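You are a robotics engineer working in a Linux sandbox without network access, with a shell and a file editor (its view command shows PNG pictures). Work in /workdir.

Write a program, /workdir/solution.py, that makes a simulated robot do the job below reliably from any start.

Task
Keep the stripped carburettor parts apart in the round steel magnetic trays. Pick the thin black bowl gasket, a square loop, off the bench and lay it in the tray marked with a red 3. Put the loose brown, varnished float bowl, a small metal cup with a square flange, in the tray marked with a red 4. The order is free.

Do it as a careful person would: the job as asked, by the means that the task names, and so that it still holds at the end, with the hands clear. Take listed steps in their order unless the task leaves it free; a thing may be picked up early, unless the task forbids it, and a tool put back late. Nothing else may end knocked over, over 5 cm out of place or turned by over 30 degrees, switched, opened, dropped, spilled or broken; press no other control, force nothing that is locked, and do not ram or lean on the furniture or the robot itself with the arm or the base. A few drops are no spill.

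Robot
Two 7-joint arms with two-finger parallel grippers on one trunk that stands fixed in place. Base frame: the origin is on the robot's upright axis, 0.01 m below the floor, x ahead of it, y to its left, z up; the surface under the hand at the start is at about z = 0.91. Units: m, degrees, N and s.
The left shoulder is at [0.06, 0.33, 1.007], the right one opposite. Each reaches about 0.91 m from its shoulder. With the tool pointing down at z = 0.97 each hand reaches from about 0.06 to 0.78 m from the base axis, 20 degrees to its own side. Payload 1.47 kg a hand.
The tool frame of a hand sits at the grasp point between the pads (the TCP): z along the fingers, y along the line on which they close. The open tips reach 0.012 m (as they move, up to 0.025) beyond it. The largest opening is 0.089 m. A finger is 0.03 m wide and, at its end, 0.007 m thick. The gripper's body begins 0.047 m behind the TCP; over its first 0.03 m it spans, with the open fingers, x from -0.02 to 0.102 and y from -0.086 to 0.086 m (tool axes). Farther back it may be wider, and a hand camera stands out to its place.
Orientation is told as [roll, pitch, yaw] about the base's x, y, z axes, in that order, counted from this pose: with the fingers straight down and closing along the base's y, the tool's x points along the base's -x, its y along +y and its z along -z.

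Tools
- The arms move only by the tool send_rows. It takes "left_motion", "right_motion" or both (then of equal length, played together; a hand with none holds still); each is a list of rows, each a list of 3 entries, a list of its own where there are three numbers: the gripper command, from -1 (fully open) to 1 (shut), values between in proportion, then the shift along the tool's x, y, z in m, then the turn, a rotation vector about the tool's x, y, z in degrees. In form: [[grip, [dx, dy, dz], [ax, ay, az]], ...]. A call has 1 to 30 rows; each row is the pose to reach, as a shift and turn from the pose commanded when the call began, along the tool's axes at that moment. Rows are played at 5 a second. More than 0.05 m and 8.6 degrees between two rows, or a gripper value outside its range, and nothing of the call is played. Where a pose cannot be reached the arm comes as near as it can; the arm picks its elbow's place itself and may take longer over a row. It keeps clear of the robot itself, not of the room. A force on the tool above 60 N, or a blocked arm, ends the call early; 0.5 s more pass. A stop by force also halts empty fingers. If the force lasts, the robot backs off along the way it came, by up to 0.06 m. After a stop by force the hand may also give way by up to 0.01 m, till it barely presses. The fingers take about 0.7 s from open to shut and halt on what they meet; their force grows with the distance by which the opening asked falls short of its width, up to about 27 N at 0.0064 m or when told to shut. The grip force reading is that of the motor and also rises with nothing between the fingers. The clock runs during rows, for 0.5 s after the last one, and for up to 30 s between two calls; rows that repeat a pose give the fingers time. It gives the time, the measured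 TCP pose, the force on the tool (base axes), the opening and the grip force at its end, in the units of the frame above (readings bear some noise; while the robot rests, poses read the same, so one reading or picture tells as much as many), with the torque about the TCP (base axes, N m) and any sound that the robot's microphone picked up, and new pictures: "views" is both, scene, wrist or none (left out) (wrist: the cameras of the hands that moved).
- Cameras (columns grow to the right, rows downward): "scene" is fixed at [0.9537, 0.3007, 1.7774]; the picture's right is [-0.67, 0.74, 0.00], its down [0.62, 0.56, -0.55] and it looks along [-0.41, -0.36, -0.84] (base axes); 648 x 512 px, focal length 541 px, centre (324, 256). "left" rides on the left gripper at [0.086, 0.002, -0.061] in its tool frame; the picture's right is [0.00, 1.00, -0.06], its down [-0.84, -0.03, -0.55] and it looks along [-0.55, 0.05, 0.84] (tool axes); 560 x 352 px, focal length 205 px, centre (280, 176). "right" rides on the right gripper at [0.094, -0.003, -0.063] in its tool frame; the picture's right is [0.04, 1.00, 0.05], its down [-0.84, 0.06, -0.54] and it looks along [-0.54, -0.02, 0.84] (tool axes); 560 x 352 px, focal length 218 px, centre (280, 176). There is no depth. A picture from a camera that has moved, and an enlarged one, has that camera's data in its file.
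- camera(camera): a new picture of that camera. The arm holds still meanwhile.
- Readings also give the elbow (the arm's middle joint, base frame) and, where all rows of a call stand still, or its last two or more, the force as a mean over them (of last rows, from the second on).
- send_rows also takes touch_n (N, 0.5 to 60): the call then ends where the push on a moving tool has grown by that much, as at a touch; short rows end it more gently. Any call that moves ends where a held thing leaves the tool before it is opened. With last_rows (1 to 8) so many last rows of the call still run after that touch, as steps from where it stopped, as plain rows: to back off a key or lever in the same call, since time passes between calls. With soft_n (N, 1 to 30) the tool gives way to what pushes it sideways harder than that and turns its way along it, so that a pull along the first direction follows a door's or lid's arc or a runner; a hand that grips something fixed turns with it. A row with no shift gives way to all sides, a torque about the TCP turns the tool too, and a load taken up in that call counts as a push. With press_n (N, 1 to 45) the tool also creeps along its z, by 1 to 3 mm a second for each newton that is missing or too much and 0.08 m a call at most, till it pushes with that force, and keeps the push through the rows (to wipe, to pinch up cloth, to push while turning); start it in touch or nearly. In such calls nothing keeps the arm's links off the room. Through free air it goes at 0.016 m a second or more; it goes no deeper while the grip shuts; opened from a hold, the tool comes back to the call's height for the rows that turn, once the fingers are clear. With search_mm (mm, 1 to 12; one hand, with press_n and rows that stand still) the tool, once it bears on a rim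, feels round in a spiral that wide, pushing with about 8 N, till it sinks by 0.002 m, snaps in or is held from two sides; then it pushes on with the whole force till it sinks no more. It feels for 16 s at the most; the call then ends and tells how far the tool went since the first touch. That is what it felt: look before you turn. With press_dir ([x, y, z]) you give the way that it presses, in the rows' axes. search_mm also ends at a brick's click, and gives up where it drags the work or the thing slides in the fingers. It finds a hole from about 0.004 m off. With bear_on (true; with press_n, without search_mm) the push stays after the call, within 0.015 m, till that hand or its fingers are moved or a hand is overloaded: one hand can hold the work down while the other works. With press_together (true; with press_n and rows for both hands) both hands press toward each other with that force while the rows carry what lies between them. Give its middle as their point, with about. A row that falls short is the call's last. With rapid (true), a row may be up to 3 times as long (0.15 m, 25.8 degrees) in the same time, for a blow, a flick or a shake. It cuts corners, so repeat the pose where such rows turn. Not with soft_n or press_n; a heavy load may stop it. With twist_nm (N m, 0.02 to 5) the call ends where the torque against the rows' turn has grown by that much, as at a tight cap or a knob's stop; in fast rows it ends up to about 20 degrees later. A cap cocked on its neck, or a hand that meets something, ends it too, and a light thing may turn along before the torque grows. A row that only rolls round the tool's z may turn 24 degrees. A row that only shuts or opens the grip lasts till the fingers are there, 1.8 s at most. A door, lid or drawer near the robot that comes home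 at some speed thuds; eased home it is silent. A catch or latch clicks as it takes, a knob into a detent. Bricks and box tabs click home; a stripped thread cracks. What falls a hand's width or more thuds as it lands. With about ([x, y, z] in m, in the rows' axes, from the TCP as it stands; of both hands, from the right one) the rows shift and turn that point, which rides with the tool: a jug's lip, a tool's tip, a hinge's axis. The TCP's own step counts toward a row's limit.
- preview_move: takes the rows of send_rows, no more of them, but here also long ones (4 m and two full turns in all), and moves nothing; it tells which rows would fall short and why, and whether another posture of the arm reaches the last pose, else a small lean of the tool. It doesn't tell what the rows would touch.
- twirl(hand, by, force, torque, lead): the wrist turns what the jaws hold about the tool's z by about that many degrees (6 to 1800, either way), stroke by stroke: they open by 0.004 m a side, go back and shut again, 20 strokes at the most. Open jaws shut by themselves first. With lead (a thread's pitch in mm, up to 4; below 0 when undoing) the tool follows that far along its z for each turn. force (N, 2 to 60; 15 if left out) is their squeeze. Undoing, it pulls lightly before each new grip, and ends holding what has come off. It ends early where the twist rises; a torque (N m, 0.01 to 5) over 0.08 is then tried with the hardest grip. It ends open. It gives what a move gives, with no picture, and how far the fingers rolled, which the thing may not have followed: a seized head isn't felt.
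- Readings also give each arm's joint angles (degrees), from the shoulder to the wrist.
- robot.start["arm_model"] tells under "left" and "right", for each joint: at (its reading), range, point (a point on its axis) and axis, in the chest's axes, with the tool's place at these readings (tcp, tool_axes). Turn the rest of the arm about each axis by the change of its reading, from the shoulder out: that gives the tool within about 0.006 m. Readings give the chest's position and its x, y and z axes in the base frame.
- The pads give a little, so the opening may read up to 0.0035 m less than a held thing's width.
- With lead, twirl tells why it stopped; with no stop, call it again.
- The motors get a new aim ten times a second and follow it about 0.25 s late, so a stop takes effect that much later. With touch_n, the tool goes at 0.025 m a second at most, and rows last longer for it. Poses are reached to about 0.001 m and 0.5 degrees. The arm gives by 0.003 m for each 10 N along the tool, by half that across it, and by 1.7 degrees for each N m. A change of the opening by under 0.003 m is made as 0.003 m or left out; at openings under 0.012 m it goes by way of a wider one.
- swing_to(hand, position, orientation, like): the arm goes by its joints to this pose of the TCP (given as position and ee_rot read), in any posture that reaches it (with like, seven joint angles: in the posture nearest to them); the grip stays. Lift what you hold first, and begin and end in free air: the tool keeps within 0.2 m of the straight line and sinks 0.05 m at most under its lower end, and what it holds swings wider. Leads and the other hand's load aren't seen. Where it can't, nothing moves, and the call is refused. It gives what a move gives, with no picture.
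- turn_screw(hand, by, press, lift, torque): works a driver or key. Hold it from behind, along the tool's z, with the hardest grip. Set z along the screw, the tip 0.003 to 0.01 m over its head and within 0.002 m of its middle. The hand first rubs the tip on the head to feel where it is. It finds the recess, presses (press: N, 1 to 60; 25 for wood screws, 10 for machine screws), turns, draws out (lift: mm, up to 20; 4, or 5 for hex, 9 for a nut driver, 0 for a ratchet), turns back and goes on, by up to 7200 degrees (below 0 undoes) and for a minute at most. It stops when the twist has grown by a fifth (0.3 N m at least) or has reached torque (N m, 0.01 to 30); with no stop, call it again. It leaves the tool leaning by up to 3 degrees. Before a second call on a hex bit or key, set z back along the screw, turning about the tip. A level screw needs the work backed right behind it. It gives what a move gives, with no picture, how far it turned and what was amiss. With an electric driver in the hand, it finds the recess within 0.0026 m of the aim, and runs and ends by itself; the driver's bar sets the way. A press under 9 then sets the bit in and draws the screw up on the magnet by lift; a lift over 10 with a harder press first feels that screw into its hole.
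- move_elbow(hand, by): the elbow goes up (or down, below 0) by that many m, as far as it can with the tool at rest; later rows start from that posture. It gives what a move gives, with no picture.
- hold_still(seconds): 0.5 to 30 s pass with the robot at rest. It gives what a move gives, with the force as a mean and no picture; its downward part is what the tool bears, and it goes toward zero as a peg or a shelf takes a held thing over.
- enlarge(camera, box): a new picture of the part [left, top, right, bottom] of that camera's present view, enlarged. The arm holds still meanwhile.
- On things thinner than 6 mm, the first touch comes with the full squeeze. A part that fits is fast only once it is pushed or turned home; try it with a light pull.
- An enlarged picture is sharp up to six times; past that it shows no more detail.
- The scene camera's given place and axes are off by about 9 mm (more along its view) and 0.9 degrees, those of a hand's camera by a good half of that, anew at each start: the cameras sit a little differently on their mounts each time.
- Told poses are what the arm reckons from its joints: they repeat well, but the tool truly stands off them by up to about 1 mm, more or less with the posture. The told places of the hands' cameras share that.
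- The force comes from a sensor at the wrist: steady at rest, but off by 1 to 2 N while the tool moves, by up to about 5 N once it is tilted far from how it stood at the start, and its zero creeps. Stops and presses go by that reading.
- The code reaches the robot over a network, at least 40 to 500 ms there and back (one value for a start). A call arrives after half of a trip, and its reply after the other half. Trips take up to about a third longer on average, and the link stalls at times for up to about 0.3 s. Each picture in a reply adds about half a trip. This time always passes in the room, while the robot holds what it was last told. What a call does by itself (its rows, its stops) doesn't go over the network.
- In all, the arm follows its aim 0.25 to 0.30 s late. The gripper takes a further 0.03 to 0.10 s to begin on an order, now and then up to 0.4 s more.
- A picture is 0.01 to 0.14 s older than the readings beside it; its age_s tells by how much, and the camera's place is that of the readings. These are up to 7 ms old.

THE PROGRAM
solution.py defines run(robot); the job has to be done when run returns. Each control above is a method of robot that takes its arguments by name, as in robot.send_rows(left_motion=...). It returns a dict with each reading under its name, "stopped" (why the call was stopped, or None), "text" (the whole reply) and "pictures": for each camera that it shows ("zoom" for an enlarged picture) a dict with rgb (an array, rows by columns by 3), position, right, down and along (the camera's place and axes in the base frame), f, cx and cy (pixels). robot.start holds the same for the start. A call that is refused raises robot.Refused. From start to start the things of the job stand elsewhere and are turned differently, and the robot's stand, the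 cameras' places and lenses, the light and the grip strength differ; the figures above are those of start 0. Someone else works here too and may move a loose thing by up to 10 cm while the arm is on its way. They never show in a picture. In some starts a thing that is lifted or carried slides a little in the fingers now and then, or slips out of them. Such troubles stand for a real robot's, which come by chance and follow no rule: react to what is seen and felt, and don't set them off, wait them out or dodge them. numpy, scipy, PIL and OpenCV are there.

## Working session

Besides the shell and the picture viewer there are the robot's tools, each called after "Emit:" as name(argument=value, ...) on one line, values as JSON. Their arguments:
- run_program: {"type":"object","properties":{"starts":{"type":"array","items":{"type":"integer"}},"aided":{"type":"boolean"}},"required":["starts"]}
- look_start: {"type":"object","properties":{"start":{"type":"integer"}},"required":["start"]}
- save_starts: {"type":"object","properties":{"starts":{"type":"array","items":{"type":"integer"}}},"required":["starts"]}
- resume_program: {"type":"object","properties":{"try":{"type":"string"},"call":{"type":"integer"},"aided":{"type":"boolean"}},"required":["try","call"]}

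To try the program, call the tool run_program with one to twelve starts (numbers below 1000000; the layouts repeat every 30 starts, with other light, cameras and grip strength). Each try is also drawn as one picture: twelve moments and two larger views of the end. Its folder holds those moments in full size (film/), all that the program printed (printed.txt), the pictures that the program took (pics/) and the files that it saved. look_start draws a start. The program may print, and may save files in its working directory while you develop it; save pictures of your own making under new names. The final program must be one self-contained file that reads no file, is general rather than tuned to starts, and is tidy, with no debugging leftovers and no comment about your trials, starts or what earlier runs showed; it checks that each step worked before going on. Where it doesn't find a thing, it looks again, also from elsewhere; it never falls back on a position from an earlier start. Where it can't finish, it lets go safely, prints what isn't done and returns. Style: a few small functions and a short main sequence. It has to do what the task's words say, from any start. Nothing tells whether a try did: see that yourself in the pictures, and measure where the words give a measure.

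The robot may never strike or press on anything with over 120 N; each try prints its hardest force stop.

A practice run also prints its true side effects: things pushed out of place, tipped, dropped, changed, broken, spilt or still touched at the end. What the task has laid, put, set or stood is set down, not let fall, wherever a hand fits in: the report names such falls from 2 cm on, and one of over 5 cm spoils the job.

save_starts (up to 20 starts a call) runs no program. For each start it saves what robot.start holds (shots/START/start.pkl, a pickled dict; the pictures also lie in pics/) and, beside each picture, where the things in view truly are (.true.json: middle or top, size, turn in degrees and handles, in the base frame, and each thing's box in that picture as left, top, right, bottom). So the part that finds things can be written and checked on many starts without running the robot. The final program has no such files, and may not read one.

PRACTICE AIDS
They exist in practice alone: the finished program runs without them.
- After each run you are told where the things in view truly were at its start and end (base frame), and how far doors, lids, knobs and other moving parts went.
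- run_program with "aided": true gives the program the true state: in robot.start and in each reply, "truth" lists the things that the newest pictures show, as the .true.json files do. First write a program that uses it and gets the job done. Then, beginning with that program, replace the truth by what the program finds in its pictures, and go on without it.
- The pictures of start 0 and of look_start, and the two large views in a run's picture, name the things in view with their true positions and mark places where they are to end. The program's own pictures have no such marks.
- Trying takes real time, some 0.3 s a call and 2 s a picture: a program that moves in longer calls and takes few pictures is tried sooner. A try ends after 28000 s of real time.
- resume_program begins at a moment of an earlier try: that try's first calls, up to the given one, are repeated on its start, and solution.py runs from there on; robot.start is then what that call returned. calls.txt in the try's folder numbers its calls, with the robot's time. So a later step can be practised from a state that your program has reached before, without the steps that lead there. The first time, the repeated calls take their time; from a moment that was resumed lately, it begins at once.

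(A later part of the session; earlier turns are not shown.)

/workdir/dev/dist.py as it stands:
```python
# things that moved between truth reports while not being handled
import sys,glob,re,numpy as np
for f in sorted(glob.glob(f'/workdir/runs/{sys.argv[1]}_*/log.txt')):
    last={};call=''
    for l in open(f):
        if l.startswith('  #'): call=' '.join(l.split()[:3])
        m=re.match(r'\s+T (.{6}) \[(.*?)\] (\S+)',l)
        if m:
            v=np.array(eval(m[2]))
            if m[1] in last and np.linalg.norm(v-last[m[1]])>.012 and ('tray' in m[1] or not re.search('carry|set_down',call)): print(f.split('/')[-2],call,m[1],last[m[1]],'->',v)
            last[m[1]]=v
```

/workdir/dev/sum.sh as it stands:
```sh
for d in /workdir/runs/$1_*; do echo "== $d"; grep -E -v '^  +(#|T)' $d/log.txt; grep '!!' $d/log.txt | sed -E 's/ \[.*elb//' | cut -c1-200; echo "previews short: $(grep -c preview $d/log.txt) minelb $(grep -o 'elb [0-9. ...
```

Emit:
run_program(starts=[303,305,307,316,322,328,329,301,302,304,306,308], aided=true)

```text
start 303: the program ran to its end; ended at 87 s after 74 calls; force stops 0; side effects: none; picture: runs/018_start303/film.png
truly, at the start (base frame, m): hardened old gasket middle [0.275, -0.098, 0.902], turned 35.0 degrees; magnetic tray 3 top [0.837, 0.074, 0.912], turned -78.0 degrees; spare float bowl middle [0.533, -0.104, 0.93], turned 87.0 degrees; magnetic tray 4 top [0.739, -0.107, 0.912], turned 24.0 degrees; choke lever middle [0.543, 0.188, 0.975], turned to -0.0 degrees (shut 0.0, open 72.0); throttle lever middle [0.591, 0.179, 1.002], turned to -0.0 degrees (shut 0.0, open 55.0); float bowl middle [0.523, 0.139, 0.918], turned -86.0 degrees; carburettor bank middle [0.572, 0.18, 0.956], turned -86.0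 degrees; top cover middle [0.619, 0.146, 1.005], turned -86.0 degrees; float bowl middle [0.518, 0.214, 0.918], turned -86.0 degrees; float bowl middle [0.529, 0.064, 0.918], turned -86.0 degrees; top cover middle [0.613, 0.221, 1.005], turned -86.0 degrees; top cover middle [0.624, 0.071, 1.005], turned -86.0 degrees; steel washer middle [0.458, -0.163, 0.902], turned -86.0 degrees; float bowl middle [0.513, 0.289, 0.918], turned -86.0 degrees; top cover middle [0.608, 0.296, 1.005], turned -86.0 degrees
truly, at the end (base frame, m): hardened old gasket middle [0.837, 0.074, 0.913], turned 55.0 degrees; magnetic tray 3 top [0.836, 0.073, 0.912], turned -78.0 degrees; spare float bowl middle [0.739, -0.107, 0.941], turned 84.0 degrees; magnetic tray 4 top [0.739, -0.107, 0.912], turned 24.0 degrees; top cover middle [0.608, 0.296, 1.005], turned -86.0 degrees; jet spanner middle [0.47, -0.356, 0.903], turned 5.0 degrees; float bowl middle [0.513, 0.289, 0.918], turned -86.0 degrees; top cover middle [0.613, 0.221, 1.005], turned -86.0 degrees; choke lever middle [0.543, 0.188, 0.975], turned to -0.0 degrees (shut 0.0, open 72.0); throttle lever middle [0.591, 0.179, 1.002], turned to -0.0 degrees (shut 0.0, open 55.0); steel washer middle [0.513, -0.267, 0.902], turned -135.0 degrees; brass brush middle [0.552, -0.411, 0.912], turned 8.0 degrees; float bowl middle [0.518, 0.214, 0.918], turned -86.0 degrees; carburettor bank middle [0.572, 0.18, 0.956], turned -86.0 degrees; steel washer middle [0.504, -0.204, 0.902], turned -90.0 degrees; top cover middle [0.619, 0.146, 1.005], turned -86.0 degrees
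truly, parts that move: choke lever turns from 0 (shut) to 72 (open) degrees: -0 at the start, -0 to -0 on the way, -0 at the end; throttle lever turns from 0 (shut) to 55 (open) degrees: -0 at the start, -0 to -0 on the way, -0 at the end; caliper slider slides from 0 (shut) to 150 (open) mm: 60 at the start, 60 to 60 on the way, 60 at the end

start 305: the program ran to its end; ended at 164 s after 123 calls; force stops 0; side effects: tray was pushed out of place; picture: runs/018_start305/film.png
truly, at the start (base frame, m): hardened old gasket middle [0.565, -0.12, 0.907], turned -176.0 degrees; magnetic tray 3 top [0.847, 0.005, 0.917], turned -108.0 degrees; spare float bowl middle [0.231, 0.011, 0.935], turned 80.0 degrees; magnetic tray 4 top [0.834, -0.155, 0.917], turned -95.0 degrees; choke lever middle [0.569, 0.12, 0.98], turned to -0.0 degrees (shut 0.0, open 72.0); throttle lever middle [0.617, 0.109, 1.007], turned to -0.0 degrees (shut 0.0, open 55.0); float bowl middle [0.545, 0.146, 0.923], turned -87.0 degrees; float bowl middle [0.548, 0.071, 0.923], turned -87.0 degrees; carburettor bank middle [0.598, 0.111, 0.96], turned -87.0 degrees; float bowl middle [0.541, 0.221, 0.923], turned -87.0 degrees; top cover middle [0.64, 0.151, 1.01], turned -87.0 degrees; top cover middle [0.644, 0.076, 1.01], turned -87.0 degrees; float bowl middle [0.552, -0.004, 0.923], turned -87.0 degrees; top cover middle [0.636, 0.226, 1.01], turned -87.0 degrees; top cover middle [0.648, 0.001, 1.01], turned -87.0 degrees; steel washer middle [0.434, -0.276, 0.907], turned -43.0 degrees
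truly, at the end (base frame, m): hardened old gasket middle [0.843, 0.006, 0.919], turned -169.0 degrees; magnetic tray 3 top [0.847, 0.005, 0.917], turned -108.0 degrees; spare float bowl middle [0.395, 0.0, 0.935], turned 94.0 degrees; magnetic tray 4 top [0.955, -0.141, 0.922], turned -83.0 degrees; steel washer middle [0.434, -0.276, 0.907], turned -43.0 degrees; steel washer middle [0.449, -0.267, 0.907], turned -59.0 degrees; steel washer middle [0.487, -0.284, 0.907], turned -145.0 degrees; top cover middle [0.636, 0.226, 1.01], turned -87.0 degrees; jet spanner middle [0.579, -0.364, 0.908], turned -55.0 degrees; float bowl middle [0.541, 0.221, 0.923], turned -87.0 degrees; top cover middle [0.64, 0.151, 1.01], turned -87.0 degrees; choke lever middle [0.569, 0.12, 0.98], turned to -0.0 degrees (shut 0.0, open 72.0); float bowl middle [0.545, 0.146, 0.923], turned -87.0 degrees; throttle lever middle [0.617, 0.109, 1.007], turned to -0.0 degrees (shut 0.0, open 55.0); brass brush middle [0.644, -0.469, 0.917], turned 27.0 degrees; carburettor bank middle [0.598, 0.111, 0.96], turned -87.0 degrees
truly, parts that move: choke lever turns from 0 (shut) to 72 (open) degrees: -0 at the start, -0 to -0 on the way, -0 at the end; throttle lever turns from 0 (shut) to 55 (open) degrees: -0 at the start, -0 to -0 on the way, -0 at the end; third drain screw turns from 0 (shut) to 360 (open) degrees: 0 at the start, 0 to 0 on the way, 0 at the end; first drain screw turns from 0 (shut) to 360 (open) degrees: 0 at the start, 0 to 0 on the way, 0 at the end; fourth drain screw turns from 0 (shut) to 360 (open) degrees: 0 at the start, 0 to 0 on the way, 0 at the end

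start 307: the program ran to its end; ended at 90 s after 71 calls; force stops 0; side effects: none; picture: runs/018_start307/film.png
truly, at the start (base frame, m): hardened old gasket middle [0.322, 0.135, 0.9], turned 15.0 degrees; magnetic tray 3 top [0.847, 0.583, 0.91], turned 35.0 degrees; spare float bowl middle [0.514, 0.088, 0.928], turned -17.0 degrees; magnetic tray 4 top [0.817, 0.363, 0.91], turned 118.0 degrees; top cover middle [0.417, 0.488, 1.003], turned -31.0 degrees; top cover middle [0.481, 0.449, 1.003], turned -31.0 degrees; throttle lever middle [0.503, 0.407, 1.001], turned to -0.0 degrees (shut 0.0, open 55.0); top cover middle [0.546, 0.41, 1.003], turned -31.0 degrees; choke lever middle [0.468, 0.372, 0.973], turned to -0.0 degrees (shut 0.0, open 72.0); carburettor bank middle [0.491, 0.392, 0.954], turned -31.0 degrees; float bowl middle [0.368, 0.406, 0.916], turned -31.0 degrees; float bowl middle [0.432, 0.367, 0.916], turned -31.0 degrees; top cover middle [0.61, 0.372, 1.003], turned -31.0 degrees; first drain screw middle [0.384, 0.387, 0.906], turned to 0.0 degrees (shut 0.0, open 360.0); float bowl middle [0.497, 0.328, 0.916], turned -31.0 degrees; float bowl middle [0.561, 0.29, 0.916], turned -31.0 degrees
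truly, at the end (base frame, m): hardened old gasket middle [0.848, 0.583, 0.912], turned 10.0 degrees; magnetic tray 3 top [0.848, 0.584, 0.91], turned 34.0 degrees; spare float bowl middle [0.817, 0.364, 0.94], turned 53.0 degrees; magnetic tray 4 top [0.817, 0.363, 0.91], turned 118.0 degrees; throttle lever middle [0.503, 0.407, 1.001], turned to -0.0 degrees (shut 0.0, open 55.0); top cover middle [0.481, 0.449, 1.003], turned -31.0 degrees; choke lever middle [0.468, 0.372, 0.973], turned to -0.0 degrees (shut 0.0, open 72.0); top cover middle [0.417, 0.488, 1.003], turned -31.0 degrees; top cover middle [0.546, 0.41, 1.003], turned -31.0 degrees; carburettor bank middle [0.491, 0.392, 0.954], turned -31.0 degrees; top cover middle [0.61, 0.372, 1.003], turned -31.0 degrees; float bowl middle [0.432, 0.367, 0.916], turned -31.0 degrees; float bowl middle [0.368, 0.406, 0.916], turned -31.0 degrees; float bowl middle [0.497, 0.328, 0.916], turned -31.0 degrees; float bowl middle [0.561, 0.29, 0.916], turned -31.0 degrees; magnetic tray middle [0.597, 0.651, 0.915], turned -39.0 degrees
truly, parts that move: throttle lever turns from 0 (shut) to 55 (open) degrees: -0 at the start, -0 to -0 on the way, -0 at the end; choke lever turns from 0 (shut) to 72 (open) degrees: -0 at the start, -0 to -0 on the way, -0 at the end; first drain screw turns from 0 (shut) to 360 (open) degrees: 0 at the start, 0 to 0 on the way, 0 at the end; fourth drain screw turns from 0 (shut) to 360 (open) degrees: 0 at the start, 0 to 0 on the way, 0 at the end; second drain screw turns from 0 (shut) to 360 (open) degrees: 0 at the start, 0 to 0 on the way, 0 at the end; forcing bolt turns from 0 (shut) to 360 (open) degrees: -0 at the start, -0 to -0 on the way, -0 at the end

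start 316: the program ran to its end; ended at 155 s after 117 calls; force stops 0; side effects: none; picture: runs/018_start316/film.png
truly, at the start (base frame, m): hardened old gasket middle [0.298, 0.312, 0.896], turned 173.0 degrees; magnetic tray 3 top [0.745, 0.187, 0.907], turned 108.0 degrees; spare float bowl middle [0.257, 0.068, 0.924], turned 32.0 degrees; magnetic tray 4 top [0.746, 0.018, 0.907], turned 6.0 degrees; top cover middle [0.568, 0.385, 0.999], turned -80.0 degrees; choke lever middle [0.515, 0.271, 0.969], turned to -0.0 degrees (shut 0.0, open 72.0); float bowl middle [0.474, 0.368, 0.913], turned -80.0 degrees; top cover middle [0.582, 0.311, 0.999], turned -80.0 degrees; throttle lever middle [0.564, 0.267, 0.997], turned to -0.0 degrees (shut 0.0, open 55.0); float bowl middle [0.488, 0.294, 0.913], turned -80.0 degrees; carburettor bank middle [0.545, 0.266, 0.95], turned -80.0 degrees; top cover middle [0.595, 0.237, 0.999], turned -80.0 degrees; float bowl middle [0.501, 0.22, 0.913], turned -80.0 degrees; top cover middle [0.608, 0.163, 0.999], turned -80.0 degrees; float bowl middle [0.514, 0.146, 0.913], turned -80.0 degrees; steel washer middle [0.501, -0.09, 0.896], turned -101.0 degrees
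truly, at the end (base frame, m): hardened old gasket middle [0.745, 0.186, 0.908], turned 102.0 degrees; magnetic tray 3 top [0.745, 0.187, 0.907], turned 108.0 degrees; spare float bowl middle [0.747, 0.019, 0.936], turned -31.0 degrees; magnetic tray 4 top [0.746, 0.018, 0.907], turned 6.0 degrees; top cover middle [0.568, 0.385, 0.999], turned -80.0 degrees; top cover middle [0.582, 0.311, 0.999], turned -80.0 degrees; choke lever middle [0.515, 0.271, 0.969], turned to -0.0 degrees (shut 0.0, open 72.0); throttle lever middle [0.564, 0.267, 0.997], turned to -0.0 degrees (shut 0.0, open 55.0); carburettor bank middle [0.545, 0.266, 0.95], turned -80.0 degrees; top cover middle [0.595, 0.237, 0.999], turned -80.0 degrees; float bowl middle [0.501, 0.22, 0.913], turned -80.0 degrees; jet spanner middle [0.523, -0.273, 0.897], turned 7.0 degrees; caliper slider middle [0.477, -0.494, 0.902], slid to 0.06 (shut 0.0, open 0.15); digital caliper middle [0.498, -0.495, 0.9], turned -61.0 degrees; top cover middle [0.608, 0.163, 0.999], turned -80.0 degrees; steel washer middle [0.527, -0.206, 0.896], turned -50.0 degrees
truly, parts that move: choke lever turns from 0 (shut) to 72 (open) degrees: -0 at the start, -0 to -0 on the way, -0 at the end; throttle lever turns from 0 (shut) to 55 (open) degrees: -0 at the start, -0 to -0 on the way, -0 at the end; caliper slider slides from 0 (shut) to 150 (open) mm: 60 at the start, 60 to 60 on the way, 60 at the end; second drain screw turns from 0 (shut) to 360 (open) degrees: 0 at the start, 0 to 0 on the way, 0 at the end; first drain screw turns from 0 (shut) to 360 (open) degrees: 0 at the start, 0 to 0 on the way, 0 at the end; fourth drain screw turns from 0 (shut) to 360 (open) degrees: 0 at the start, 0 to 0 on the way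, 0 at the end

start 322: the program ran to its end; ended at 132 s after 106 calls; force stops 0; side effects: none; picture: runs/018_start322/film.png
truly, at the start (base frame, m): hardened old gasket middle [0.367, -0.024, 0.905], turned 41.0 degrees; magnetic tray 3 top [0.848, 0.068, 0.915], turned -112.0 degrees; spare float bowl middle [0.54, -0.073, 0.933], turned -92.0 degrees; magnetic tray 4 top [0.815, -0.088, 0.915], turned -92.0 degrees; steel washer middle [0.429, -0.271, 0.905], turned -69.0 degrees; choke lever middle [0.554, 0.187, 0.978], turned to -0.0 degrees (shut 0.0, open 72.0); throttle lever middle [0.602, 0.176, 1.006], turned to -0.0 degrees (shut 0.0, open 55.0); float bowl middle [0.533, 0.138, 0.921], turned -88.0 degrees; float bowl middle [0.536, 0.063, 0.921], turned -88.0 degrees; carburettor bank middle [0.583, 0.178, 0.959], turned -88.0 degrees; top cover middle [0.629, 0.142, 1.008], turned -88.0 degrees; float bowl middle [0.53, 0.214, 0.921], turned -88.0 degrees; top cover middle [0.632, 0.067, 1.008], turned -88.0 degrees; steel washer middle [0.526, -0.155, 0.905], turned -56.0 degrees; top cover middle [0.626, 0.217, 1.008], turned -88.0 degrees; steel washer middle [0.538, -0.281, 0.905], turned -55.0 degrees
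truly, at the end (base frame, m): hardened old gasket middle [0.845, 0.066, 0.917], turned 57.0 degrees; magnetic tray 3 top [0.844, 0.063, 0.915], turned -111.0 degrees; spare float bowl middle [0.815, -0.086, 0.945], turned -134.0 degrees; magnetic tray 4 top [0.815, -0.087, 0.915], turned -92.0 degrees; top cover middle [0.623, 0.293, 1.008], turned -88.0 degrees; cover screw middle [0.624, 0.312, 1.001], turned -88.0 degrees; cover screw middle [0.625, 0.274, 1.001], turned -88.0 degrees; float bowl middle [0.527, 0.289, 0.921], turned -88.0 degrees; steel washer middle [0.429, -0.271, 0.905], turned -69.0 degrees; choke lever middle [0.554, 0.187, 0.978], turned to -0.0 degrees (shut 0.0, open 72.0); cover screw middle [0.627, 0.237, 1.001], turned -88.0 degrees; jet spanner middle [0.529, -0.321, 0.906], turned -61.0 degrees; top cover middle [0.626, 0.217, 1.008], turned -88.0 degrees; throttle lever middle [0.602, 0.176, 1.006], turned to -0.0 degrees (shut 0.0, open 55.0); steel washer middle [0.538, -0.281, 0.905], turned -55.0 degrees; float bowl middle [0.53, 0.214, 0.921], turned -88.0 degrees
truly, parts that move: choke lever turns from 0 (shut) to 72 (open) degrees: -0 at the start, -0 to -0 on the way, -0 at the end; throttle lever turns from 0 (shut) to 55 (open) degrees: -0 at the start, -0 to -0 on the way, -0 at the end; first drain screw turns from 0 (shut) to 360 (open) degrees: 0 at the start, 0 to 0 on the way, 0 at the end; fourth drain screw turns from 0 (shut) to 360 (open) degrees: 0 at the start, 0 to 0 on the way, 0 at the end; third drain screw turns from 0 (shut) to 360 (open) degrees: 0 at the start, 0 to 0 on the way, 0 at the end

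start 328: the program ran to its end; ended at 87 s after 69 calls; force stops 0; side effects: none; picture: runs/018_start328/film.png
truly, at the start (base frame, m): hardened old gasket middle [0.377, 0.012, 0.894], turned 61.0 degrees; magnetic tray 3 top [0.854, 0.047, 0.904], turned -99.0 degrees; spare float bowl middle [0.648, -0.098, 0.922], turned 52.0 degrees; magnetic tray 4 top [0.852, -0.106, 0.904], turned -93.0 degrees; choke lever middle [0.571, 0.155, 0.967], turned to -0.0 degrees (shut 0.0, open 72.0); float bowl middle [0.546, 0.18, 0.91], turned -85.0 degrees; throttle lever middle [0.62, 0.146, 0.995], turned to -0.0 degrees (shut 0.0, open 55.0); float bowl middle [0.552, 0.105, 0.91], turned -85.0 degrees; carburettor bank middle [0.6, 0.147, 0.948], turned -85.0 degrees; float bowl middle [0.54, 0.255, 0.91], turned -85.0 degrees; steel washer middle [0.523, -0.222, 0.894], turned -113.0 degrees; top cover middle [0.641, 0.188, 0.997], turned -85.0 degrees; cover screw middle [0.645, 0.17, 0.99], turned -85.0 degrees; cover screw middle [0.642, 0.207, 0.99], turned -85.0 degrees; top cover middle [0.648, 0.113, 0.997], turned -85.0 degrees; cover screw middle [0.648, 0.132, 0.99], turned -85.0 degrees
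truly, at the end (base frame, m): hardened old gasket middle [0.851, 0.041, 0.906], turned 62.0 degrees; magnetic tray 3 top [0.852, 0.041, 0.904], turned -99.0 degrees; spare float bowl middle [0.853, -0.105, 0.934], turned 21.0 degrees; magnetic tray 4 top [0.853, -0.106, 0.904], turned -93.0 degrees; cover screw middle [0.635, 0.282, 0.99], turned -85.0 degrees; top cover middle [0.635, 0.263, 0.997], turned -85.0 degrees; cover screw middle [0.638, 0.244, 0.99], turned -85.0 degrees; jet spanner middle [0.539, -0.331, 0.895], turned 0.0 degrees; float bowl middle [0.54, 0.255, 0.91], turned -85.0 degrees; cover screw middle [0.642, 0.207, 0.99], turned -85.0 degrees; steel washer middle [0.551, -0.28, 0.894], turned -61.0 degrees; choke lever middle [0.571, 0.155, 0.967], turned to -0.0 degrees (shut 0.0, open 72.0); top cover middle [0.641, 0.188, 0.997], turned -85.0 degrees; steel washer middle [0.523, -0.222, 0.894], turned -113.0 degrees; throttle lever middle [0.62, 0.146, 0.995], turned to -0.0 degrees (shut 0.0, open 55.0); steel washer middle [0.573, -0.248, 0.894], turned -106.0 degrees
truly, parts that move: choke lever turns from 0 (shut) to 72 (open) degrees: -0 at the start, -0 to -0 on the way, -0 at the end; throttle lever turns from 0 (shut) to 55 (open) degrees: -0 at the start, -0 to -0 on the way, -0 at the end; fourth drain screw turns from 0 (shut) to 360 (open) degrees: 0 at the start, 0 to 0 on the way, 0 at the end; third drain screw turns from 0 (shut) to 360 (open) degrees: 0 at the start, 0 to 0 on the way, 0 at the end

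start 329: the program ran to its end; ended at 95 s after 71 calls; force stops 0; side effects: none; picture: runs/018_start329/film.png
truly, at the start (base frame, m): hardened old gasket middle [0.349, -0.028, 0.895], turned -180.0 degrees; magnetic tray 3 top [0.841, 0.111, 0.906], turned -97.0 degrees; spare float bowl middle [0.402, -0.133, 0.923], turned -123.0 degrees; magnetic tray 4 top [0.604, -0.054, 0.906], turned 111.0 degrees; choke lever middle [0.566, 0.228, 0.968], turned to -0.0 degrees (shut 0.0, open 72.0); float bowl middle [0.547, 0.179, 0.912], turned -86.0 degrees; throttle lever middle [0.615, 0.219, 0.996], turned to -0.0 degrees (shut 0.0, open 55.0); float bowl middle [0.553, 0.104, 0.912], turned -86.0 degrees; carburettor bank middle [0.595, 0.22, 0.949], turned -86.0 degrees; float bowl middle [0.541, 0.254, 0.912], turned -86.0 degrees; steel washer middle [0.471, -0.169, 0.895], turned -113.0 degrees; top cover middle [0.642, 0.186, 0.998], turned -86.0 degrees; top cover middle [0.648, 0.111, 0.998], turned -86.0 degrees; top cover middle [0.637, 0.261, 0.998], turned -86.0 degrees; float bowl middle [0.536, 0.329, 0.912], turned -86.0 degrees; steel washer middle [0.532, -0.182, 0.895], turned -51.0 degrees
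truly, at the end (base frame, m): hardened old gasket middle [0.841, 0.113, 0.907], turned 179.0 degrees; magnetic tray 3 top [0.841, 0.113, 0.906], turned -98.0 degrees; spare float bowl middle [0.605, -0.054, 0.935], turned -125.0 degrees; magnetic tray 4 top [0.604, -0.054, 0.906], turned 111.0 degrees; top cover middle [0.631, 0.336, 0.998], turned -86.0 degrees; choke lever middle [0.566, 0.228, 0.968], turned to -0.0 degrees (shut 0.0, open 72.0); float bowl middle [0.536, 0.329, 0.912], turned -86.0 degrees; top cover middle [0.637, 0.261, 0.998], turned -86.0 degrees; throttle lever middle [0.615, 0.219, 0.996], turned to -0.0 degrees (shut 0.0, open 55.0); float bowl middle [0.541, 0.254, 0.912], turned -86.0 degrees; carburettor bank middle [0.595, 0.22, 0.949], turned -86.0 degrees; caliper slider middle [0.434, -0.512, 0.901], slid to 0.06 (shut 0.0, open 0.15); digital caliper middle [0.449, -0.526, 0.899], turned -104.0 degrees; jet spanner middle [0.544, -0.261, 0.896], turned -34.0 degrees; top cover middle [0.642, 0.186, 0.998], turned -86.0 degrees; brass brush middle [0.589, -0.402, 0.906], turned -13.0 degrees
truly, parts that move: choke lever turns from 0 (shut) to 72 (open) degrees: -0 at the start, -0 to -0 on the way, -0 at the end; throttle lever turns from 0 (shut) to 55 (open) degrees: -0 at the start, -0 to -0 on the way, -0 at the end; caliper slider slides from 0 (shut) to 150 (open) mm: 60 at the start, 60 to 60 on the way, 60 at the end; fourth drain screw turns from 0 (shut) to 360 (open) degrees: 0 at the start, 0 to 0 on the way, 0 at the end; third drain screw turns from 0 (shut) to 360 (open) degrees: 0 at the start, 0 to 0 on the way, 0 at the end

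start 301: the program ran to its end; ended at 91 s after 75 calls; force stops 0; side effects: none; picture: runs/018_start301/film.png
truly, at the start (base frame, m): hardened old gasket middle [0.407, 0.066, 0.906], turned -98.0 degrees; magnetic tray 3 top [0.887, 0.102, 0.917], turned -103.0 degrees; spare float bowl middle [0.351, -0.089, 0.935], turned -23.0 degrees; magnetic tray 4 top [0.792, -0.087, 0.917], turned 31.0 degrees; choke lever middle [0.6, 0.169, 0.979], turned to -0.0 degrees (shut 0.0, open 72.0); steel washer middle [0.536, -0.191, 0.906], turned -40.0 degrees; throttle lever middle [0.649, 0.167, 1.007], turned to -0.0 degrees (shut 0.0, open 55.0); float bowl middle [0.572, 0.192, 0.923], turned -78.0 degrees; float bowl middle [0.556, 0.265, 0.923], turned -78.0 degrees; carburettor bank middle [0.63, 0.166, 0.96], turned -78.0 degrees; top cover middle [0.665, 0.212, 1.009], turned -78.0 degrees; float bowl middle [0.587, 0.118, 0.923], turned -78.0 degrees; top cover middle [0.65, 0.285, 1.009], turned -78.0 degrees; top cover middle [0.681, 0.138, 1.009], turned -78.0 degrees; float bowl middle [0.603, 0.044, 0.923], turned -78.0 degrees; steel washer middle [0.604, -0.264, 0.906], turned -126.0 degrees
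truly, at the end (base frame, m): hardened old gasket middle [0.887, 0.101, 0.918], turned -113.0 degrees; magnetic tray 3 top [0.887, 0.102, 0.917], turned -103.0 degrees; spare float bowl middle [0.793, -0.087, 0.946], turned -48.0 degrees; magnetic tray 4 top [0.792, -0.087, 0.917], turned 31.0 degrees; top cover middle [0.65, 0.285, 1.009], turned -78.0 degrees; float bowl middle [0.556, 0.265, 0.923], turned -78.0 degrees; choke lever middle [0.6, 0.169, 0.979], turned to -0.0 degrees (shut 0.0, open 72.0); top cover middle [0.665, 0.212, 1.009], turned -78.0 degrees; float bowl middle [0.572, 0.192, 0.923], turned -78.0 degrees; throttle lever middle [0.649, 0.167, 1.007], turned to -0.0 degrees (shut 0.0, open 55.0); steel washer middle [0.536, -0.191, 0.906], turned -40.0 degrees; steel washer middle [0.604, -0.264, 0.906], turned -126.0 degrees; carburettor bank middle [0.63, 0.166, 0.96], turned -78.0 degrees; top cover middle [0.681, 0.138, 1.009], turned -78.0 degrees; jet spanner middle [0.688, -0.342, 0.907], turned -41.0 degrees; steel washer middle [0.643, -0.219, 0.906], turned -65.0 degrees
truly, parts that move: choke lever turns from 0 (shut) to 72 (open) degrees: -0 at the start, -0 to -0 on the way, -0 at the end; throttle lever turns from 0 (shut) to 55 (open) degrees: -0 at the start, -0 to -0 on the way, -0 at the end; third drain screw turns from 0 (shut) to 360 (open) degrees: 0 at the start, 0 to 0 on the way, 0 at the end; fourth drain screw turns from 0 (shut) to 360 (open) degrees: 0 at the start, 0 to 0 on the way, 0 at the end; second drain screw turns from 0 (shut) to 360 (open) degrees: 0 at the start, 0 to 0 on the way, 0 at the end

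start 302: the program ran to its end; ended at 110 s after 84 calls; force stops 0; side effects: none; picture: runs/018_start302/film.png
truly, at the start (base frame, m): hardened old gasket middle [0.287, 0.008, 0.902], turned -139.0 degrees; magnetic tray 3 top [0.842, -0.032, 0.913], turned 93.0 degrees; spare float bowl middle [0.436, -0.223, 0.93], turned 146.0 degrees; magnetic tray 4 top [0.749, -0.199, 0.913], turned -175.0 degrees; choke lever middle [0.542, 0.083, 0.975], turned to -0.0 degrees (shut 0.0, open 72.0); throttle lever middle [0.59, 0.075, 1.003], turned to -0.0 degrees (shut 0.0, open 55.0); top cover middle [0.611, 0.117, 1.005], turned -84.0 degrees; carburettor bank middle [0.571, 0.075, 0.956], turned -84.0 degrees; float bowl middle [0.516, 0.108, 0.919], turned -84.0 degrees; top cover middle [0.604, 0.192, 1.005], turned -84.0 degrees; float bowl middle [0.509, 0.183, 0.919], turned -84.0 degrees; top cover middle [0.619, 0.042, 1.005], turned -84.0 degrees; float bowl middle [0.524, 0.033, 0.919], turned -84.0 degrees; steel washer middle [0.43, -0.349, 0.902], turned -139.0 degrees; steel washer middle [0.467, -0.297, 0.902], turned -79.0 degrees; top cover middle [0.626, -0.032, 1.005], turned -84.0 degrees
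truly, at the end (base frame, m): hardened old gasket middle [0.844, -0.03, 0.914], turned -143.0 degrees; magnetic tray 3 top [0.842, -0.032, 0.913], turned 94.0 degrees; spare float bowl middle [0.749, -0.198, 0.942], turned 141.0 degrees; magnetic tray 4 top [0.749, -0.199, 0.913], turned -175.0 degrees; steel washer middle [0.43, -0.349, 0.902], turned -139.0 degrees; steel washer middle [0.467, -0.297, 0.902], turned -79.0 degrees; top cover middle [0.604, 0.192, 1.005], turned -84.0 degrees; jet spanner middle [0.499, -0.458, 0.903], turned 42.0 degrees; steel washer middle [0.539, -0.271, 0.902], turned -87.0 degrees; float bowl middle [0.509, 0.183, 0.919], turned -84.0 degrees; top cover middle [0.611, 0.117, 1.005], turned -84.0 degrees; brass brush middle [0.566, -0.52, 0.913], turned 10.0 degrees; choke lever middle [0.542, 0.083, 0.975], turned to -0.0 degrees (shut 0.0, open 72.0); throttle lever middle [0.59, 0.075, 1.003], turned to -0.0 degrees (shut 0.0, open 55.0); float bowl middle [0.516, 0.108, 0.919], turned -84.0 degrees; cross-head screwdriver middle [0.738, -0.342, 0.914], turned -178.0 degrees
truly, parts that move: choke lever turns from 0 (shut) to 72 (open) degrees: -0 at the start, -0 to -0 on the way, -0 at the end; throttle lever turns from 0 (shut) to 55 (open) degrees: -0 at the start, -0 to -0 on the way, -0 at the end; fourth drain screw turns from 0 (shut) to 360 (open) degrees: 0 at the start, 0 to 0 on the way, 0 at the end; third drain screw turns from 0 (shut) to 360 (open) degrees: 0 at the start, 0 to 0 on the way, 0 at the end

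start 304: the program ran to its end; ended at 83 s after 75 calls; force stops 0; side effects: none; picture: runs/018_start304/film.png
truly, at the start (base frame, m): hardened old gasket middle [0.257, 0.194, 0.908], turned -27.0 degrees; magnetic tray 3 top [0.867, 0.145, 0.919], turned 105.0 degrees; spare float bowl middle [0.402, -0.126, 0.936], turned 168.0 degrees; magnetic tray 4 top [0.683, -0.007, 0.919], turned 59.0 degrees; choke lever middle [0.565, 0.263, 0.981], turned to -0.0 degrees (shut 0.0, open 72.0); throttle lever middle [0.614, 0.258, 1.009], turned to -0.0 degrees (shut 0.0, open 55.0); float bowl middle [0.55, 0.212, 0.925], turned -80.0 degrees; float bowl middle [0.563, 0.138, 0.925], turned -80.0 degrees; carburettor bank middle [0.595, 0.258, 0.962], turned -80.0 degrees; float bowl middle [0.538, 0.286, 0.925], turned -80.0 degrees; top cover middle [0.645, 0.228, 1.011], turned -80.0 degrees; top cover middle [0.657, 0.154, 1.011], turned -80.0 degrees; steel washer middle [0.555, -0.095, 0.908], turned -43.0 degrees; top cover middle [0.632, 0.302, 1.011], turned -80.0 degrees; float bowl middle [0.525, 0.36, 0.925], turned -80.0 degrees; steel washer middle [0.586, -0.139, 0.908], turned -43.0 degrees
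truly, at the end (base frame, m): hardened old gasket middle [0.868, 0.143, 0.92], turned 85.0 degrees; magnetic tray 3 top [0.867, 0.145, 0.919], turned 105.0 degrees; spare float bowl middle [0.683, -0.007, 0.948], turned 165.0 degrees; magnetic tray 4 top [0.683, -0.007, 0.919], turned 59.0 degrees; top cover middle [0.62, 0.376, 1.011], turned -80.0 degrees; choke lever middle [0.565, 0.263, 0.981], turned to -0.0 degrees (shut 0.0, open 72.0); top cover middle [0.632, 0.302, 1.011], turned -80.0 degrees; throttle lever middle [0.614, 0.258, 1.009], turned to -0.0 degrees (shut 0.0, open 55.0); float bowl middle [0.525, 0.36, 0.925], turned -80.0 degrees; float bowl middle [0.538, 0.286, 0.925], turned -80.0 degrees; carburettor bank middle [0.595, 0.258, 0.962], turned -80.0 degrees; top cover middle [0.645, 0.228, 1.011], turned -80.0 degrees; caliper slider middle [0.515, -0.493, 0.914], slid to 0.06 (shut 0.0, open 0.15); digital caliper middle [0.536, -0.496, 0.912], turned -70.0 degrees; float bowl middle [0.55, 0.212, 0.925], turned -80.0 degrees; jet spanner middle [0.583, -0.229, 0.909], turned -61.0 degrees
truly, parts that move: choke lever turns from 0 (shut) to 72 (open) degrees: -0 at the start, -0 to -0 on the way, -0 at the end; throttle lever turns from 0 (shut) to 55 (open) degrees: -0 at the start, -0 to -0 on the way, -0 at the end; caliper slider slides from 0 (shut) to 150 (open) mm: 60 at the start, 60 to 60 on the way, 60 at the end; third drain screw turns from 0 (shut) to 360 (open) degrees: 0 at the start, 0 to 0 on the way, 0 at the end; fourth drain screw turns from 0 (shut) to 360 (open) degrees: 0 at the start, 0 to 0 on the way, 0 at the end

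start 306: the program ran to its end; ended at 92 s after 73 calls; force stops 0; side effects: none; picture: runs/018_start306/film.png
truly, at the start (base frame, m): hardened old gasket middle [0.218, -0.033, 0.892], turned -115.0 degrees; magnetic tray 3 top [0.826, 0.128, 0.903], turned -88.0 degrees; spare float bowl middle [0.32, -0.136, 0.921], turned -135.0 degrees; magnetic tray 4 top [0.827, -0.026, 0.903], turned -81.0 degrees; choke lever middle [0.516, 0.19, 0.965], turned to -0.0 degrees (shut 0.0, open 72.0); throttle lever middle [0.565, 0.189, 0.993], turned to -0.0 degrees (shut 0.0, open 55.0); carburettor bank middle [0.546, 0.187, 0.946], turned -76.0 degrees; float bowl middle [0.487, 0.211, 0.909], turned -76.0 degrees; top cover middle [0.58, 0.234, 0.995], turned -76.0 degrees; float bowl middle [0.505, 0.138, 0.909], turned -76.0 degrees; top cover middle [0.598, 0.161, 0.995], turned -76.0 degrees; float bowl middle [0.47, 0.284, 0.909], turned -76.0 degrees; top cover middle [0.562, 0.307, 0.995], turned -76.0 degrees; float bowl middle [0.523, 0.065, 0.909], turned -76.0 degrees; top cover middle [0.616, 0.088, 0.995], turned -76.0 degrees; steel washer middle [0.496, -0.161, 0.892], turned -122.0 degrees
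truly, at the end (base frame, m): hardened old gasket middle [0.825, 0.126, 0.904], turned -112.0 degrees; magnetic tray 3 top [0.825, 0.125, 0.903], turned -88.0 degrees; spare float bowl middle [0.828, -0.027, 0.932], turned -123.0 degrees; magnetic tray 4 top [0.827, -0.026, 0.903], turned -81.0 degrees; top cover middle [0.562, 0.307, 0.995], turned -76.0 degrees; top cover middle [0.58, 0.234, 0.995], turned -76.0 degrees; float bowl middle [0.47, 0.284, 0.909], turned -76.0 degrees; choke lever middle [0.516, 0.19, 0.965], turned to -0.0 degrees (shut 0.0, open 72.0); throttle lever middle [0.565, 0.189, 0.993], turned to -0.0 degrees (shut 0.0, open 55.0); jet spanner middle [0.534, -0.341, 0.893], turned 47.0 degrees; carburettor bank middle [0.546, 0.187, 0.946], turned -76.0 degrees; float bowl middle [0.487, 0.211, 0.909], turned -76.0 degrees; top cover middle [0.598, 0.161, 0.995], turned -76.0 degrees; steel washer middle [0.521, -0.207, 0.892], turned -53.0 degrees; float bowl middle [0.505, 0.138, 0.909], turned -76.0 degrees; steel washer middle [0.496, -0.161, 0.892], turned -122.0 degrees
truly, parts that move: choke lever turns from 0 (shut) to 72 (open) degrees: -0 at the start, -0 to -0 on the way, -0 at the end; throttle lever turns from 0 (shut) to 55 (open) degrees: -0 at the start, -0 to -0 on the way, -0 at the end; caliper slider slides from 0 (shut) to 150 (open) mm: 60 at the start, 60 to 60 on the way, 60 at the end; fourth drain screw turns from 0 (shut) to 360 (open) degrees: 0 at the start, 0 to 0 on the way, 0 at the end

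start 308: the program ran to its end; ended at 110 s after 93 calls; force stops 0; side effects: none; picture: runs/018_start308/film.png
truly, at the start (base frame, m): hardened old gasket middle [0.259, 0.164, 0.898], turned 84.0 degrees; magnetic tray 3 top [0.857, 0.029, 0.908], turned -98.0 degrees; spare float bowl middle [0.247, -0.021, 0.926], turned -175.0 degrees; magnetic tray 4 top [0.794, -0.167, 0.908], turned -143.0 degrees; choke lever middle [0.55, 0.105, 0.97], turned to -0.0 degrees (shut 0.0, open 72.0); float bowl middle [0.508, 0.201, 0.914], turned -79.0 degrees; float bowl middle [0.523, 0.128, 0.914], turned -79.0 degrees; throttle lever middle [0.6, 0.102, 0.998], turned to -0.0 degrees (shut 0.0, open 55.0); carburettor bank middle [0.58, 0.101, 0.951], turned -79.0 degrees; top cover middle [0.602, 0.22, 1.0], turned -79.0 degrees; top cover middle [0.616, 0.146, 1.0], turned -79.0 degrees; float bowl middle [0.537, 0.054, 0.914], turned -79.0 degrees; top cover middle [0.631, 0.073, 1.0], turned -79.0 degrees; float bowl middle [0.552, -0.02, 0.914], turned -79.0 degrees; steel washer middle [0.521, -0.207, 0.897], turned -51.0 degrees; top cover middle [0.646, -0.001, 1.0], turned -79.0 degrees
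truly, at the end (base frame, m): hardened old gasket middle [0.853, 0.031, 0.909], turned 37.0 degrees; magnetic tray 3 top [0.853, 0.033, 0.908], turned -99.0 degrees; spare float bowl middle [0.794, -0.167, 0.937], turned 127.0 degrees; magnetic tray 4 top [0.794, -0.167, 0.908], turned -143.0 degrees; top cover middle [0.602, 0.22, 1.0], turned -79.0 degrees; steel washer middle [0.499, -0.371, 0.897], turned -67.0 degrees; steel washer middle [0.53, -0.27, 0.897], turned -114.0 degrees; float bowl middle [0.508, 0.201, 0.914], turned -79.0 degrees; jet spanner middle [0.576, -0.378, 0.899], turned -11.0 degrees; top cover middle [0.616, 0.146, 1.0], turned -79.0 degrees; steel washer middle [0.521, -0.207, 0.897], turned -51.0 degrees; choke lever middle [0.55, 0.105, 0.97], turned to -0.0 degrees (shut 0.0, open 72.0); throttle lever middle [0.6, 0.102, 0.998], turned to -0.0 degrees (shut 0.0, open 55.0); float bowl middle [0.523, 0.128, 0.914], turned -79.0 degrees; brass brush middle [0.607, -0.506, 0.908], turned 17.0 degrees; carburettor bank middle [0.58, 0.101, 0.951], turned -79.0 degrees
truly, parts that move: choke lever turns from 0 (shut) to 72 (open) degrees: -0 at the start, -0 to -0 on the way, -0 at the end; throttle lever turns from 0 (shut) to 55 (open) degrees: -0 at the start, -0 to -0 on the way, -0 at the end
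```

```bash
cd /workdir && sh dev/sum.sh 018 | grep -v '^  #' | sed -E 's/; the commanded.*//; s/ cpu.*//; s/ gc 0.0//' | cut -c1-140; python3 dev/dist.py 018
```

```text
== /workdir/runs/018_start301
PLAN gasket [0.407 0.066] -98 left lean 36 head -8 -23 goal [0.887 0.102] str 0.637 maxlift 0.062
PLAN float bowl [ 0.351 -0.089] -23 right lean 25 head 67 42 goal [ 0.792 -0.087] str 0.617 maxlift 0.05
previews short: 0 minelb elb 1.0941
== /workdir/runs/018_start302
PLAN gasket [0.287 0.008] -139 right lean 30 head 41 37 goal [ 0.842 -0.032] str 0.637 maxlift 0.066
gasket: stopped in row 18 (right hand): the held thing left the tool
PLAN gasket [ 0.672 -0.145] -136 right lean 33 head 44 37 goal [ 0.842 -0.032] str 0.626 maxlift 0.051
PLAN float bowl [ 0.436 -0.223] 146 right lean 15 head 56 51 goal [ 0.749 -0.199] str 0.599 maxlift 0.05
previews short: 0 minelb elb 1.1271
== /workdir/runs/018_start303
PLAN gasket [ 0.275 -0.098] 35 left lean 30 head -55 -34 goal [0.837 0.074] str 0.621 maxlift 0.05
PLAN float bowl [ 0.533 -0.104] 87 right lean 15 head -3 -6 goal [ 0.739 -0.107] str 0.601 maxlift 0.05
previews short: 0 minelb elb 1.1371
== /workdir/runs/018_start304
PLAN gasket [0.257 0.194] -27 left lean 33 head -117 -5 goal [0.867 0.145] str 0.619 maxlift 0.058
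PLAN float bowl [ 0.402 -0.126] 168 right lean 15 head 78 75 goal [ 0.683 -0.007] str 0.608 maxlift 0.05
previews short: 0 minelb elb 1.1158
== /workdir/runs/018_start305
PLAN gasket [ 0.565 -0.12 ] -176 right lean 38 head 4 7 goal [0.847 0.005] str 0.625 maxlift 0.051
PLAN float bowl [0.231 0.011] 80 right lean 25 head -10 5 goal [ 0.834 -0.155] str 0.63 maxlift 0.05
PLAN float bowl [ 0.855 -0.153] 96 NONE
PLAN float bowl [ 0.855 -0.153] 96 right lean 33 head 6 5 goal [0.395 0.   ] str 0.322 maxlift 0.05
PLAN float bowl [0.395 0.   ] 95 NONE
PLAN float bowl [0.395 0.   ] 95 right lean 25 head 5 5 goal [0.395 0.   ] str 0.346 maxlift 0.035
PLAN float bowl [0.395 0.   ] 95 NONE
PLAN float bowl [0.395 0.   ] 95 right lean 25 head 5 5 goal [0.395 0.   ] str 0.346 maxlift 0.035
previews short: 0 minelb elb 1.0939
== /workdir/runs/018_start306
PLAN gasket [ 0.218 -0.033] -115 left lean 25 head -25 -23 goal [0.826 0.128] str 0.618 maxlift 0.05
PLAN float bowl [ 0.32  -0.136] -135 left lean 40 head -45 -33 goal [ 0.827 -0.026] str 0.625 maxlift 0.05
previews short: 0 minelb elb 1.1081
== /workdir/runs/018_start307
PLAN gasket [0.322 0.135] 15 left lean 30 head 15 10 goal [0.847 0.583] str 0.627 maxlift 0.056
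PLAN float bowl [0.514 0.088] -17 left lean 25 head -107 -38 goal [0.817 0.363] str 0.62 maxlift 0.05
previews short: 0 minelb elb 1.1142
== /workdir/runs/018_start308
PLAN gasket [0.259 0.164] 84 right lean 38 head 84 40 goal [0.857 0.029] str 0.644 maxlift 0.05
PLAN float bowl [ 0.247 -0.021] -175 right lean 20 head 95 37 goal [ 0.794 -0.167] str 0.616 maxlift 0.05
PLAN float bowl [ 0.248 -0.021] -175 right lean 20 head 95 37 goal [ 0.794 -0.167] str 0.616 maxlift 0.05
PLAN float bowl [ 0.794 -0.168] 127 right lean 20 head 37 37 goal [ 0.794 -0.167] str 0.616 maxlift 0.039
previews short: 0 minelb elb 1.073
== /workdir/runs/018_start316
PLAN gasket [0.298 0.312] 173 left lean 25 head 83 44 goal [0.745 0.187] str 0.614 maxlift 0.05
gasket: stopped in row 13 (left hand): the held thing left the tool
PLAN gasket [0.475 0.58 ] 134 left lean 20 head 44 36 goal [0.745 0.187] str 0.611 maxlift 0.05
gasket: stopped in row 17 (left hand): the held thing left the tool
PLAN gasket [0.732 0.31 ] 105 left lean 15 head 15 12 goal [0.745 0.187] str 0.568 maxlift 0.05
gasket: the fingers did not close on it properly
PLAN gasket [0.732 0.31 ] 105 left lean 15 head 15 12 goal [0.745 0.187] str 0.568 maxlift 0.05
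PLAN float bowl [0.257 0.068] 32 right lean 25 head 122 59 goal [0.746 0.018] str 0.621 maxlift 0.05
previews short: 0 minelb elb 1.142
== /workdir/runs/018_start322
PLAN gasket [ 0.367 -0.024] 41 left lean 33 head -49 -34 goal [0.848 0.068] str 0.621 maxlift 0.053
gasket: stopped in row 5 (left hand): the held thing left the tool
PLAN gasket [ 0.41  -0.094] 36 left lean 33 head -54 -34 goal [0.848 0.068] str 0.622 maxlift 0.055
gasket: stopped in row 4 (left hand): the held thing left the tool
PLAN gasket [ 0.442 -0.139] 25 left lean 33 head -65 -34 goal [0.848 0.068] str 0.622 maxlift 0.055
PLAN float bowl [ 0.54  -0.073] -92 right lean 30 head 88 42 gc 1.5 goal [ 0.815 -0.088] str 0.62 maxlift 0.05
previews short: 0 minelb elb 1.135
== /workdir/runs/018_start328
PLAN gasket [0.377 0.012] 61 left lean 36 head -29 -28 goal [0.854 0.047] str 0.623 maxlift 0.05
PLAN float bowl [ 0.648 -0.098] 52 right lean 33 head 52 24 gc 1.5 goal [ 0.852 -0.106] str 0.626 maxlift 0.05
previews short: 0 minelb elb 1.117
== /workdir/runs/018_start329
PLAN gasket [ 0.349 -0.028] -180 left lean 25 head 0 0 goal [0.841 0.111] str 0.633 maxlift 0.05
PLAN float bowl [ 0.402 -0.133] -123 left lean 15 head -33 -35 goal [ 0.604 -0.054] str 0.546 maxlift 0.05
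previews short: 0 minelb elb 1.112
018_start305 #59 74.8 carry tray 4 [ 0.834 -0.155  0.917] -> [ 0.93  -0.134  0.919]
018_start305 #77 102.3 carry tray 4 [ 0.942 -0.133  0.917] -> [ 0.955 -0.141  0.922]
018_start308 #71 83.0 line_up t bowl [ 0.248 -0.021  0.961] -> [ 0.794 -0.168  0.937]
```

```bash
cd /workdir && cat > dev/lg.sh <<'EOF'
# usage: lg.sh RUNDIR from to  (call numbers)
awk -v a="#$2" -v b="#$3" '$1 ~ /^#/ {n=substr($1,2)+0} n>=substr(a,2)+0 && n<=substr(b,2)+0' /workdir/runs/$1/log.txt | sed -E 's/ \[[-0-9., ]*\] elb [0-9.]*//; s/, /,/g; s/; the comm.*//' | cut -c1-190
EOF
sh dev/lg.sh 018_start305 54 63; echo; sh dev/lg.sh 018_start308 54 66; echo; sh dev/lg.sh 018_start316 62 76
```

```text
  #54 61.3 pick_up/set_opening r 1 [0.2255,0.015,1.0126] [0.3,25.1,169.7] [0.2,0.8,-0.3] 0.089  
  #55 62.2 pick_up r 1 [0.225,0.0124,0.994] [0.3,25.1,170.3] [0.4,0.7,-0.2] 0.089  
  #56 65.2 pick_up r 2 [0.2257,0.0118,0.9386] [-0.2,24.9,170.1] [-0.1,1.0,0.2] 0.089  
  #57 67.1 pick_up/set_opening r 1 [0.2256,0.0116,0.9395] [-0.3,24.9,170.0] [-0.1,0.5,0.1] 0.0646  
  #58 68.9 carry r 5 [0.2248,0.0122,0.9742] [0.1,25.1,169.8] [0.1,1.0,-1.0] 0.0646  
      T t bowl [0.231,0.011,0.97] 80.0 0
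  #59 74.8 carry r 22 [0.8292,-0.1549,0.9908] [-0.1,25.1,-175.2] [-0.4,1.0,-1.8] 0.0646  
      T t bowl [0.838,-0.154,0.978] 95.0 13
      T tray 4 [0.93,-0.134,0.919] -98.0 None
      T t bowl [0.838,-0.155,0.978] 95.0 13
  #61 77.9 set_down r 5 [0.8316,-0.1551,0.989] [-0.1,25.1,-175.2] [-0.1,1.1,-1.4] 0.0646  
      T t bowl [0.84,-0.155,0.976] 95.0 13
      T tray 4 [0.933,-0.135,0.919] -98.0 None
  #62 80.0 set_down/touch_down r 3 [0.8398,-0.1533,0.9581] [-0.1,25.2,-175.2] [0.3,1.3,-1.0] 0.0646  
      T t bowl [0.848,-0.153,0.946] 95.0 13
      T tray 4 [0.942,-0.133,0.917] -98.0 None
  #63 83.5 set_down/touch_down r 23 [0.8432,-0.1528,0.9546] [0.0,24.8,-175.2] [0.3,0.2,0.6] 0.0646 TOUCH 
      T t bowl [0.852,-0.152,0.942] 95.0 14

  #54 58.1 pick_up/set_opening r 1 [0.2477,-0.0267,1.0044] [0.0,20.0,-84.9] [0.0,-0.5,-0.3] 0.0883  
  #55 58.9 pick_up r 1 [0.247,-0.0256,0.9858] [0.0,20.0,-84.9] [-0.2,-1.0,-0.3] 0.0883  
  #56 61.7 pick_up r 2 [0.2472,-0.0258,0.9294] [0.0,20.0,-84.9] [-0.2,-0.7,0.0] 0.0883  
  #57 63.4 pick_up/set_opening r 1 [0.2468,-0.0258,0.9306] [0.0,20.0,-85.0] [-0.5,-0.6,0.0] 0.0648  
  #58 65.0 carry r 5 [0.2481,-0.0254,0.9653] [0.0,20.0,-84.9] [-0.8,-0.9,-0.8] 0.0648  
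      T t bowl [0.248,-0.021,0.961] -175.0 0
  #59 69.5 carry r 20 [0.7896,-0.1726,0.9808] [-0.2,20.4,-143.9] [-0.5,-1.4,-0.8] 0.0648  
  #61 70.4 set_down r 1 [0.7902,-0.1697,0.98] [-0.2,20.3,-143.9] [-0.4,-0.8,-1.0] 0.0648  
  #62 72.4 set_down/touch_down r 1 [0.7903,-0.1695,0.9494] [0.5,19.9,-143.2] [-0.2,-1.5,-0.8] 0.0648  
  #63 74.3 set_down/touch_down r 10 [0.7903,-0.1702,0.9422] [-0.1,19.8,-143.4] [-0.7,-0.9,0.0] 0.0648 TOUCH 
  #64 75.2 set_down/let_go/set_opening r 1 [0.7904,-0.1702,0.9423] [-0.1,19.8,-143.4] [-0.1,-1.2,-0.1] 0.0781  
  #65 77.0 set_down/let_go r 6 [0.7897,-0.1699,1.0168] [-0.1,19.8,-143.5] [-0.7,-1.1,-0.3] 0.0781  
  #66 78.0 set_down/let_go/set_opening r 1 [0.7897,-0.17,1.0169] [-0.1,19.8,-143.5] [-0.7,-1.0,-0.4] 0.0887  
PLAN float bowl [ 0.248 -0.021] -175 right lean 20 head 95 37 gc 0.0 goal [ 0.794 -0.167] str 0.616 maxlift 0.05 cpu 0.2

  #62 78.6 line_up l 7 [0.7177,0.3402,0.9981] [0.2,14.8,-164.9] [-0.2,-0.1,-0.9] 0.0888  
  #64 80.3 pick_up/set_opening l 1 [0.7175,0.3404,0.9987] [0.3,14.9,-164.9] [-0.4,-0.5,-0.6] 0.0256  
  #65 81.2 pick_up l 1 [0.718,0.3397,0.9798] [-0.2,15.0,-165.0] [-0.5,-0.5,-0.4] 0.0256  
  #66 83.6 pick_up/touch_down l 2 [0.7177,0.3407,0.9487] [0.2,15.0,-164.9] [-0.6,0.2,0.5] 0.0256 TOUCH 
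  #67 84.5 pick_up l 1 [0.718,0.34,0.9486] [-0.2,15.1,-165.1] [-2.0,-0.3,2.7] 0.0256  
  #68 86.1 pick_up/set_opening l 1 [0.7175,0.3403,0.9477] [-0.2,15.2,-165.1] [-1.0,-0.7,1.8] 0.0  
gasket: the fingers did not close on it properly
  #69 87.2 back_off/let_go/set_opening l 1 [0.7177,0.3405,0.9484] [-0.2,15.5,-165.1] [0.0,-0.5,2.6] 0.0127  
  #70 89.1 back_off/let_go l 6 [0.7174,0.3401,1.022] [-0.2,15.2,-165.2] [-0.3,-0.3,-0.6] 0.0127  
  #71 90.7 back_off/let_go/set_opening l 1 [0.7176,0.3402,1.0219] [-0.2,15.3,-165.2] [-0.2,-0.2,-1.0] 0.0888  
PLAN gasket [0.732 0.31 ] 105 left lean 15 head 15 12 gc 0.0 goal [0.745 0.187] str 0.568 maxlift 0.05 cpu 0.3
  #76 92.9 line_up l 1 [0.718,0.3407,0.9996] [0.4,14.9,-165.0] [-0.3,-0.4,0.0] 0.0888  
```

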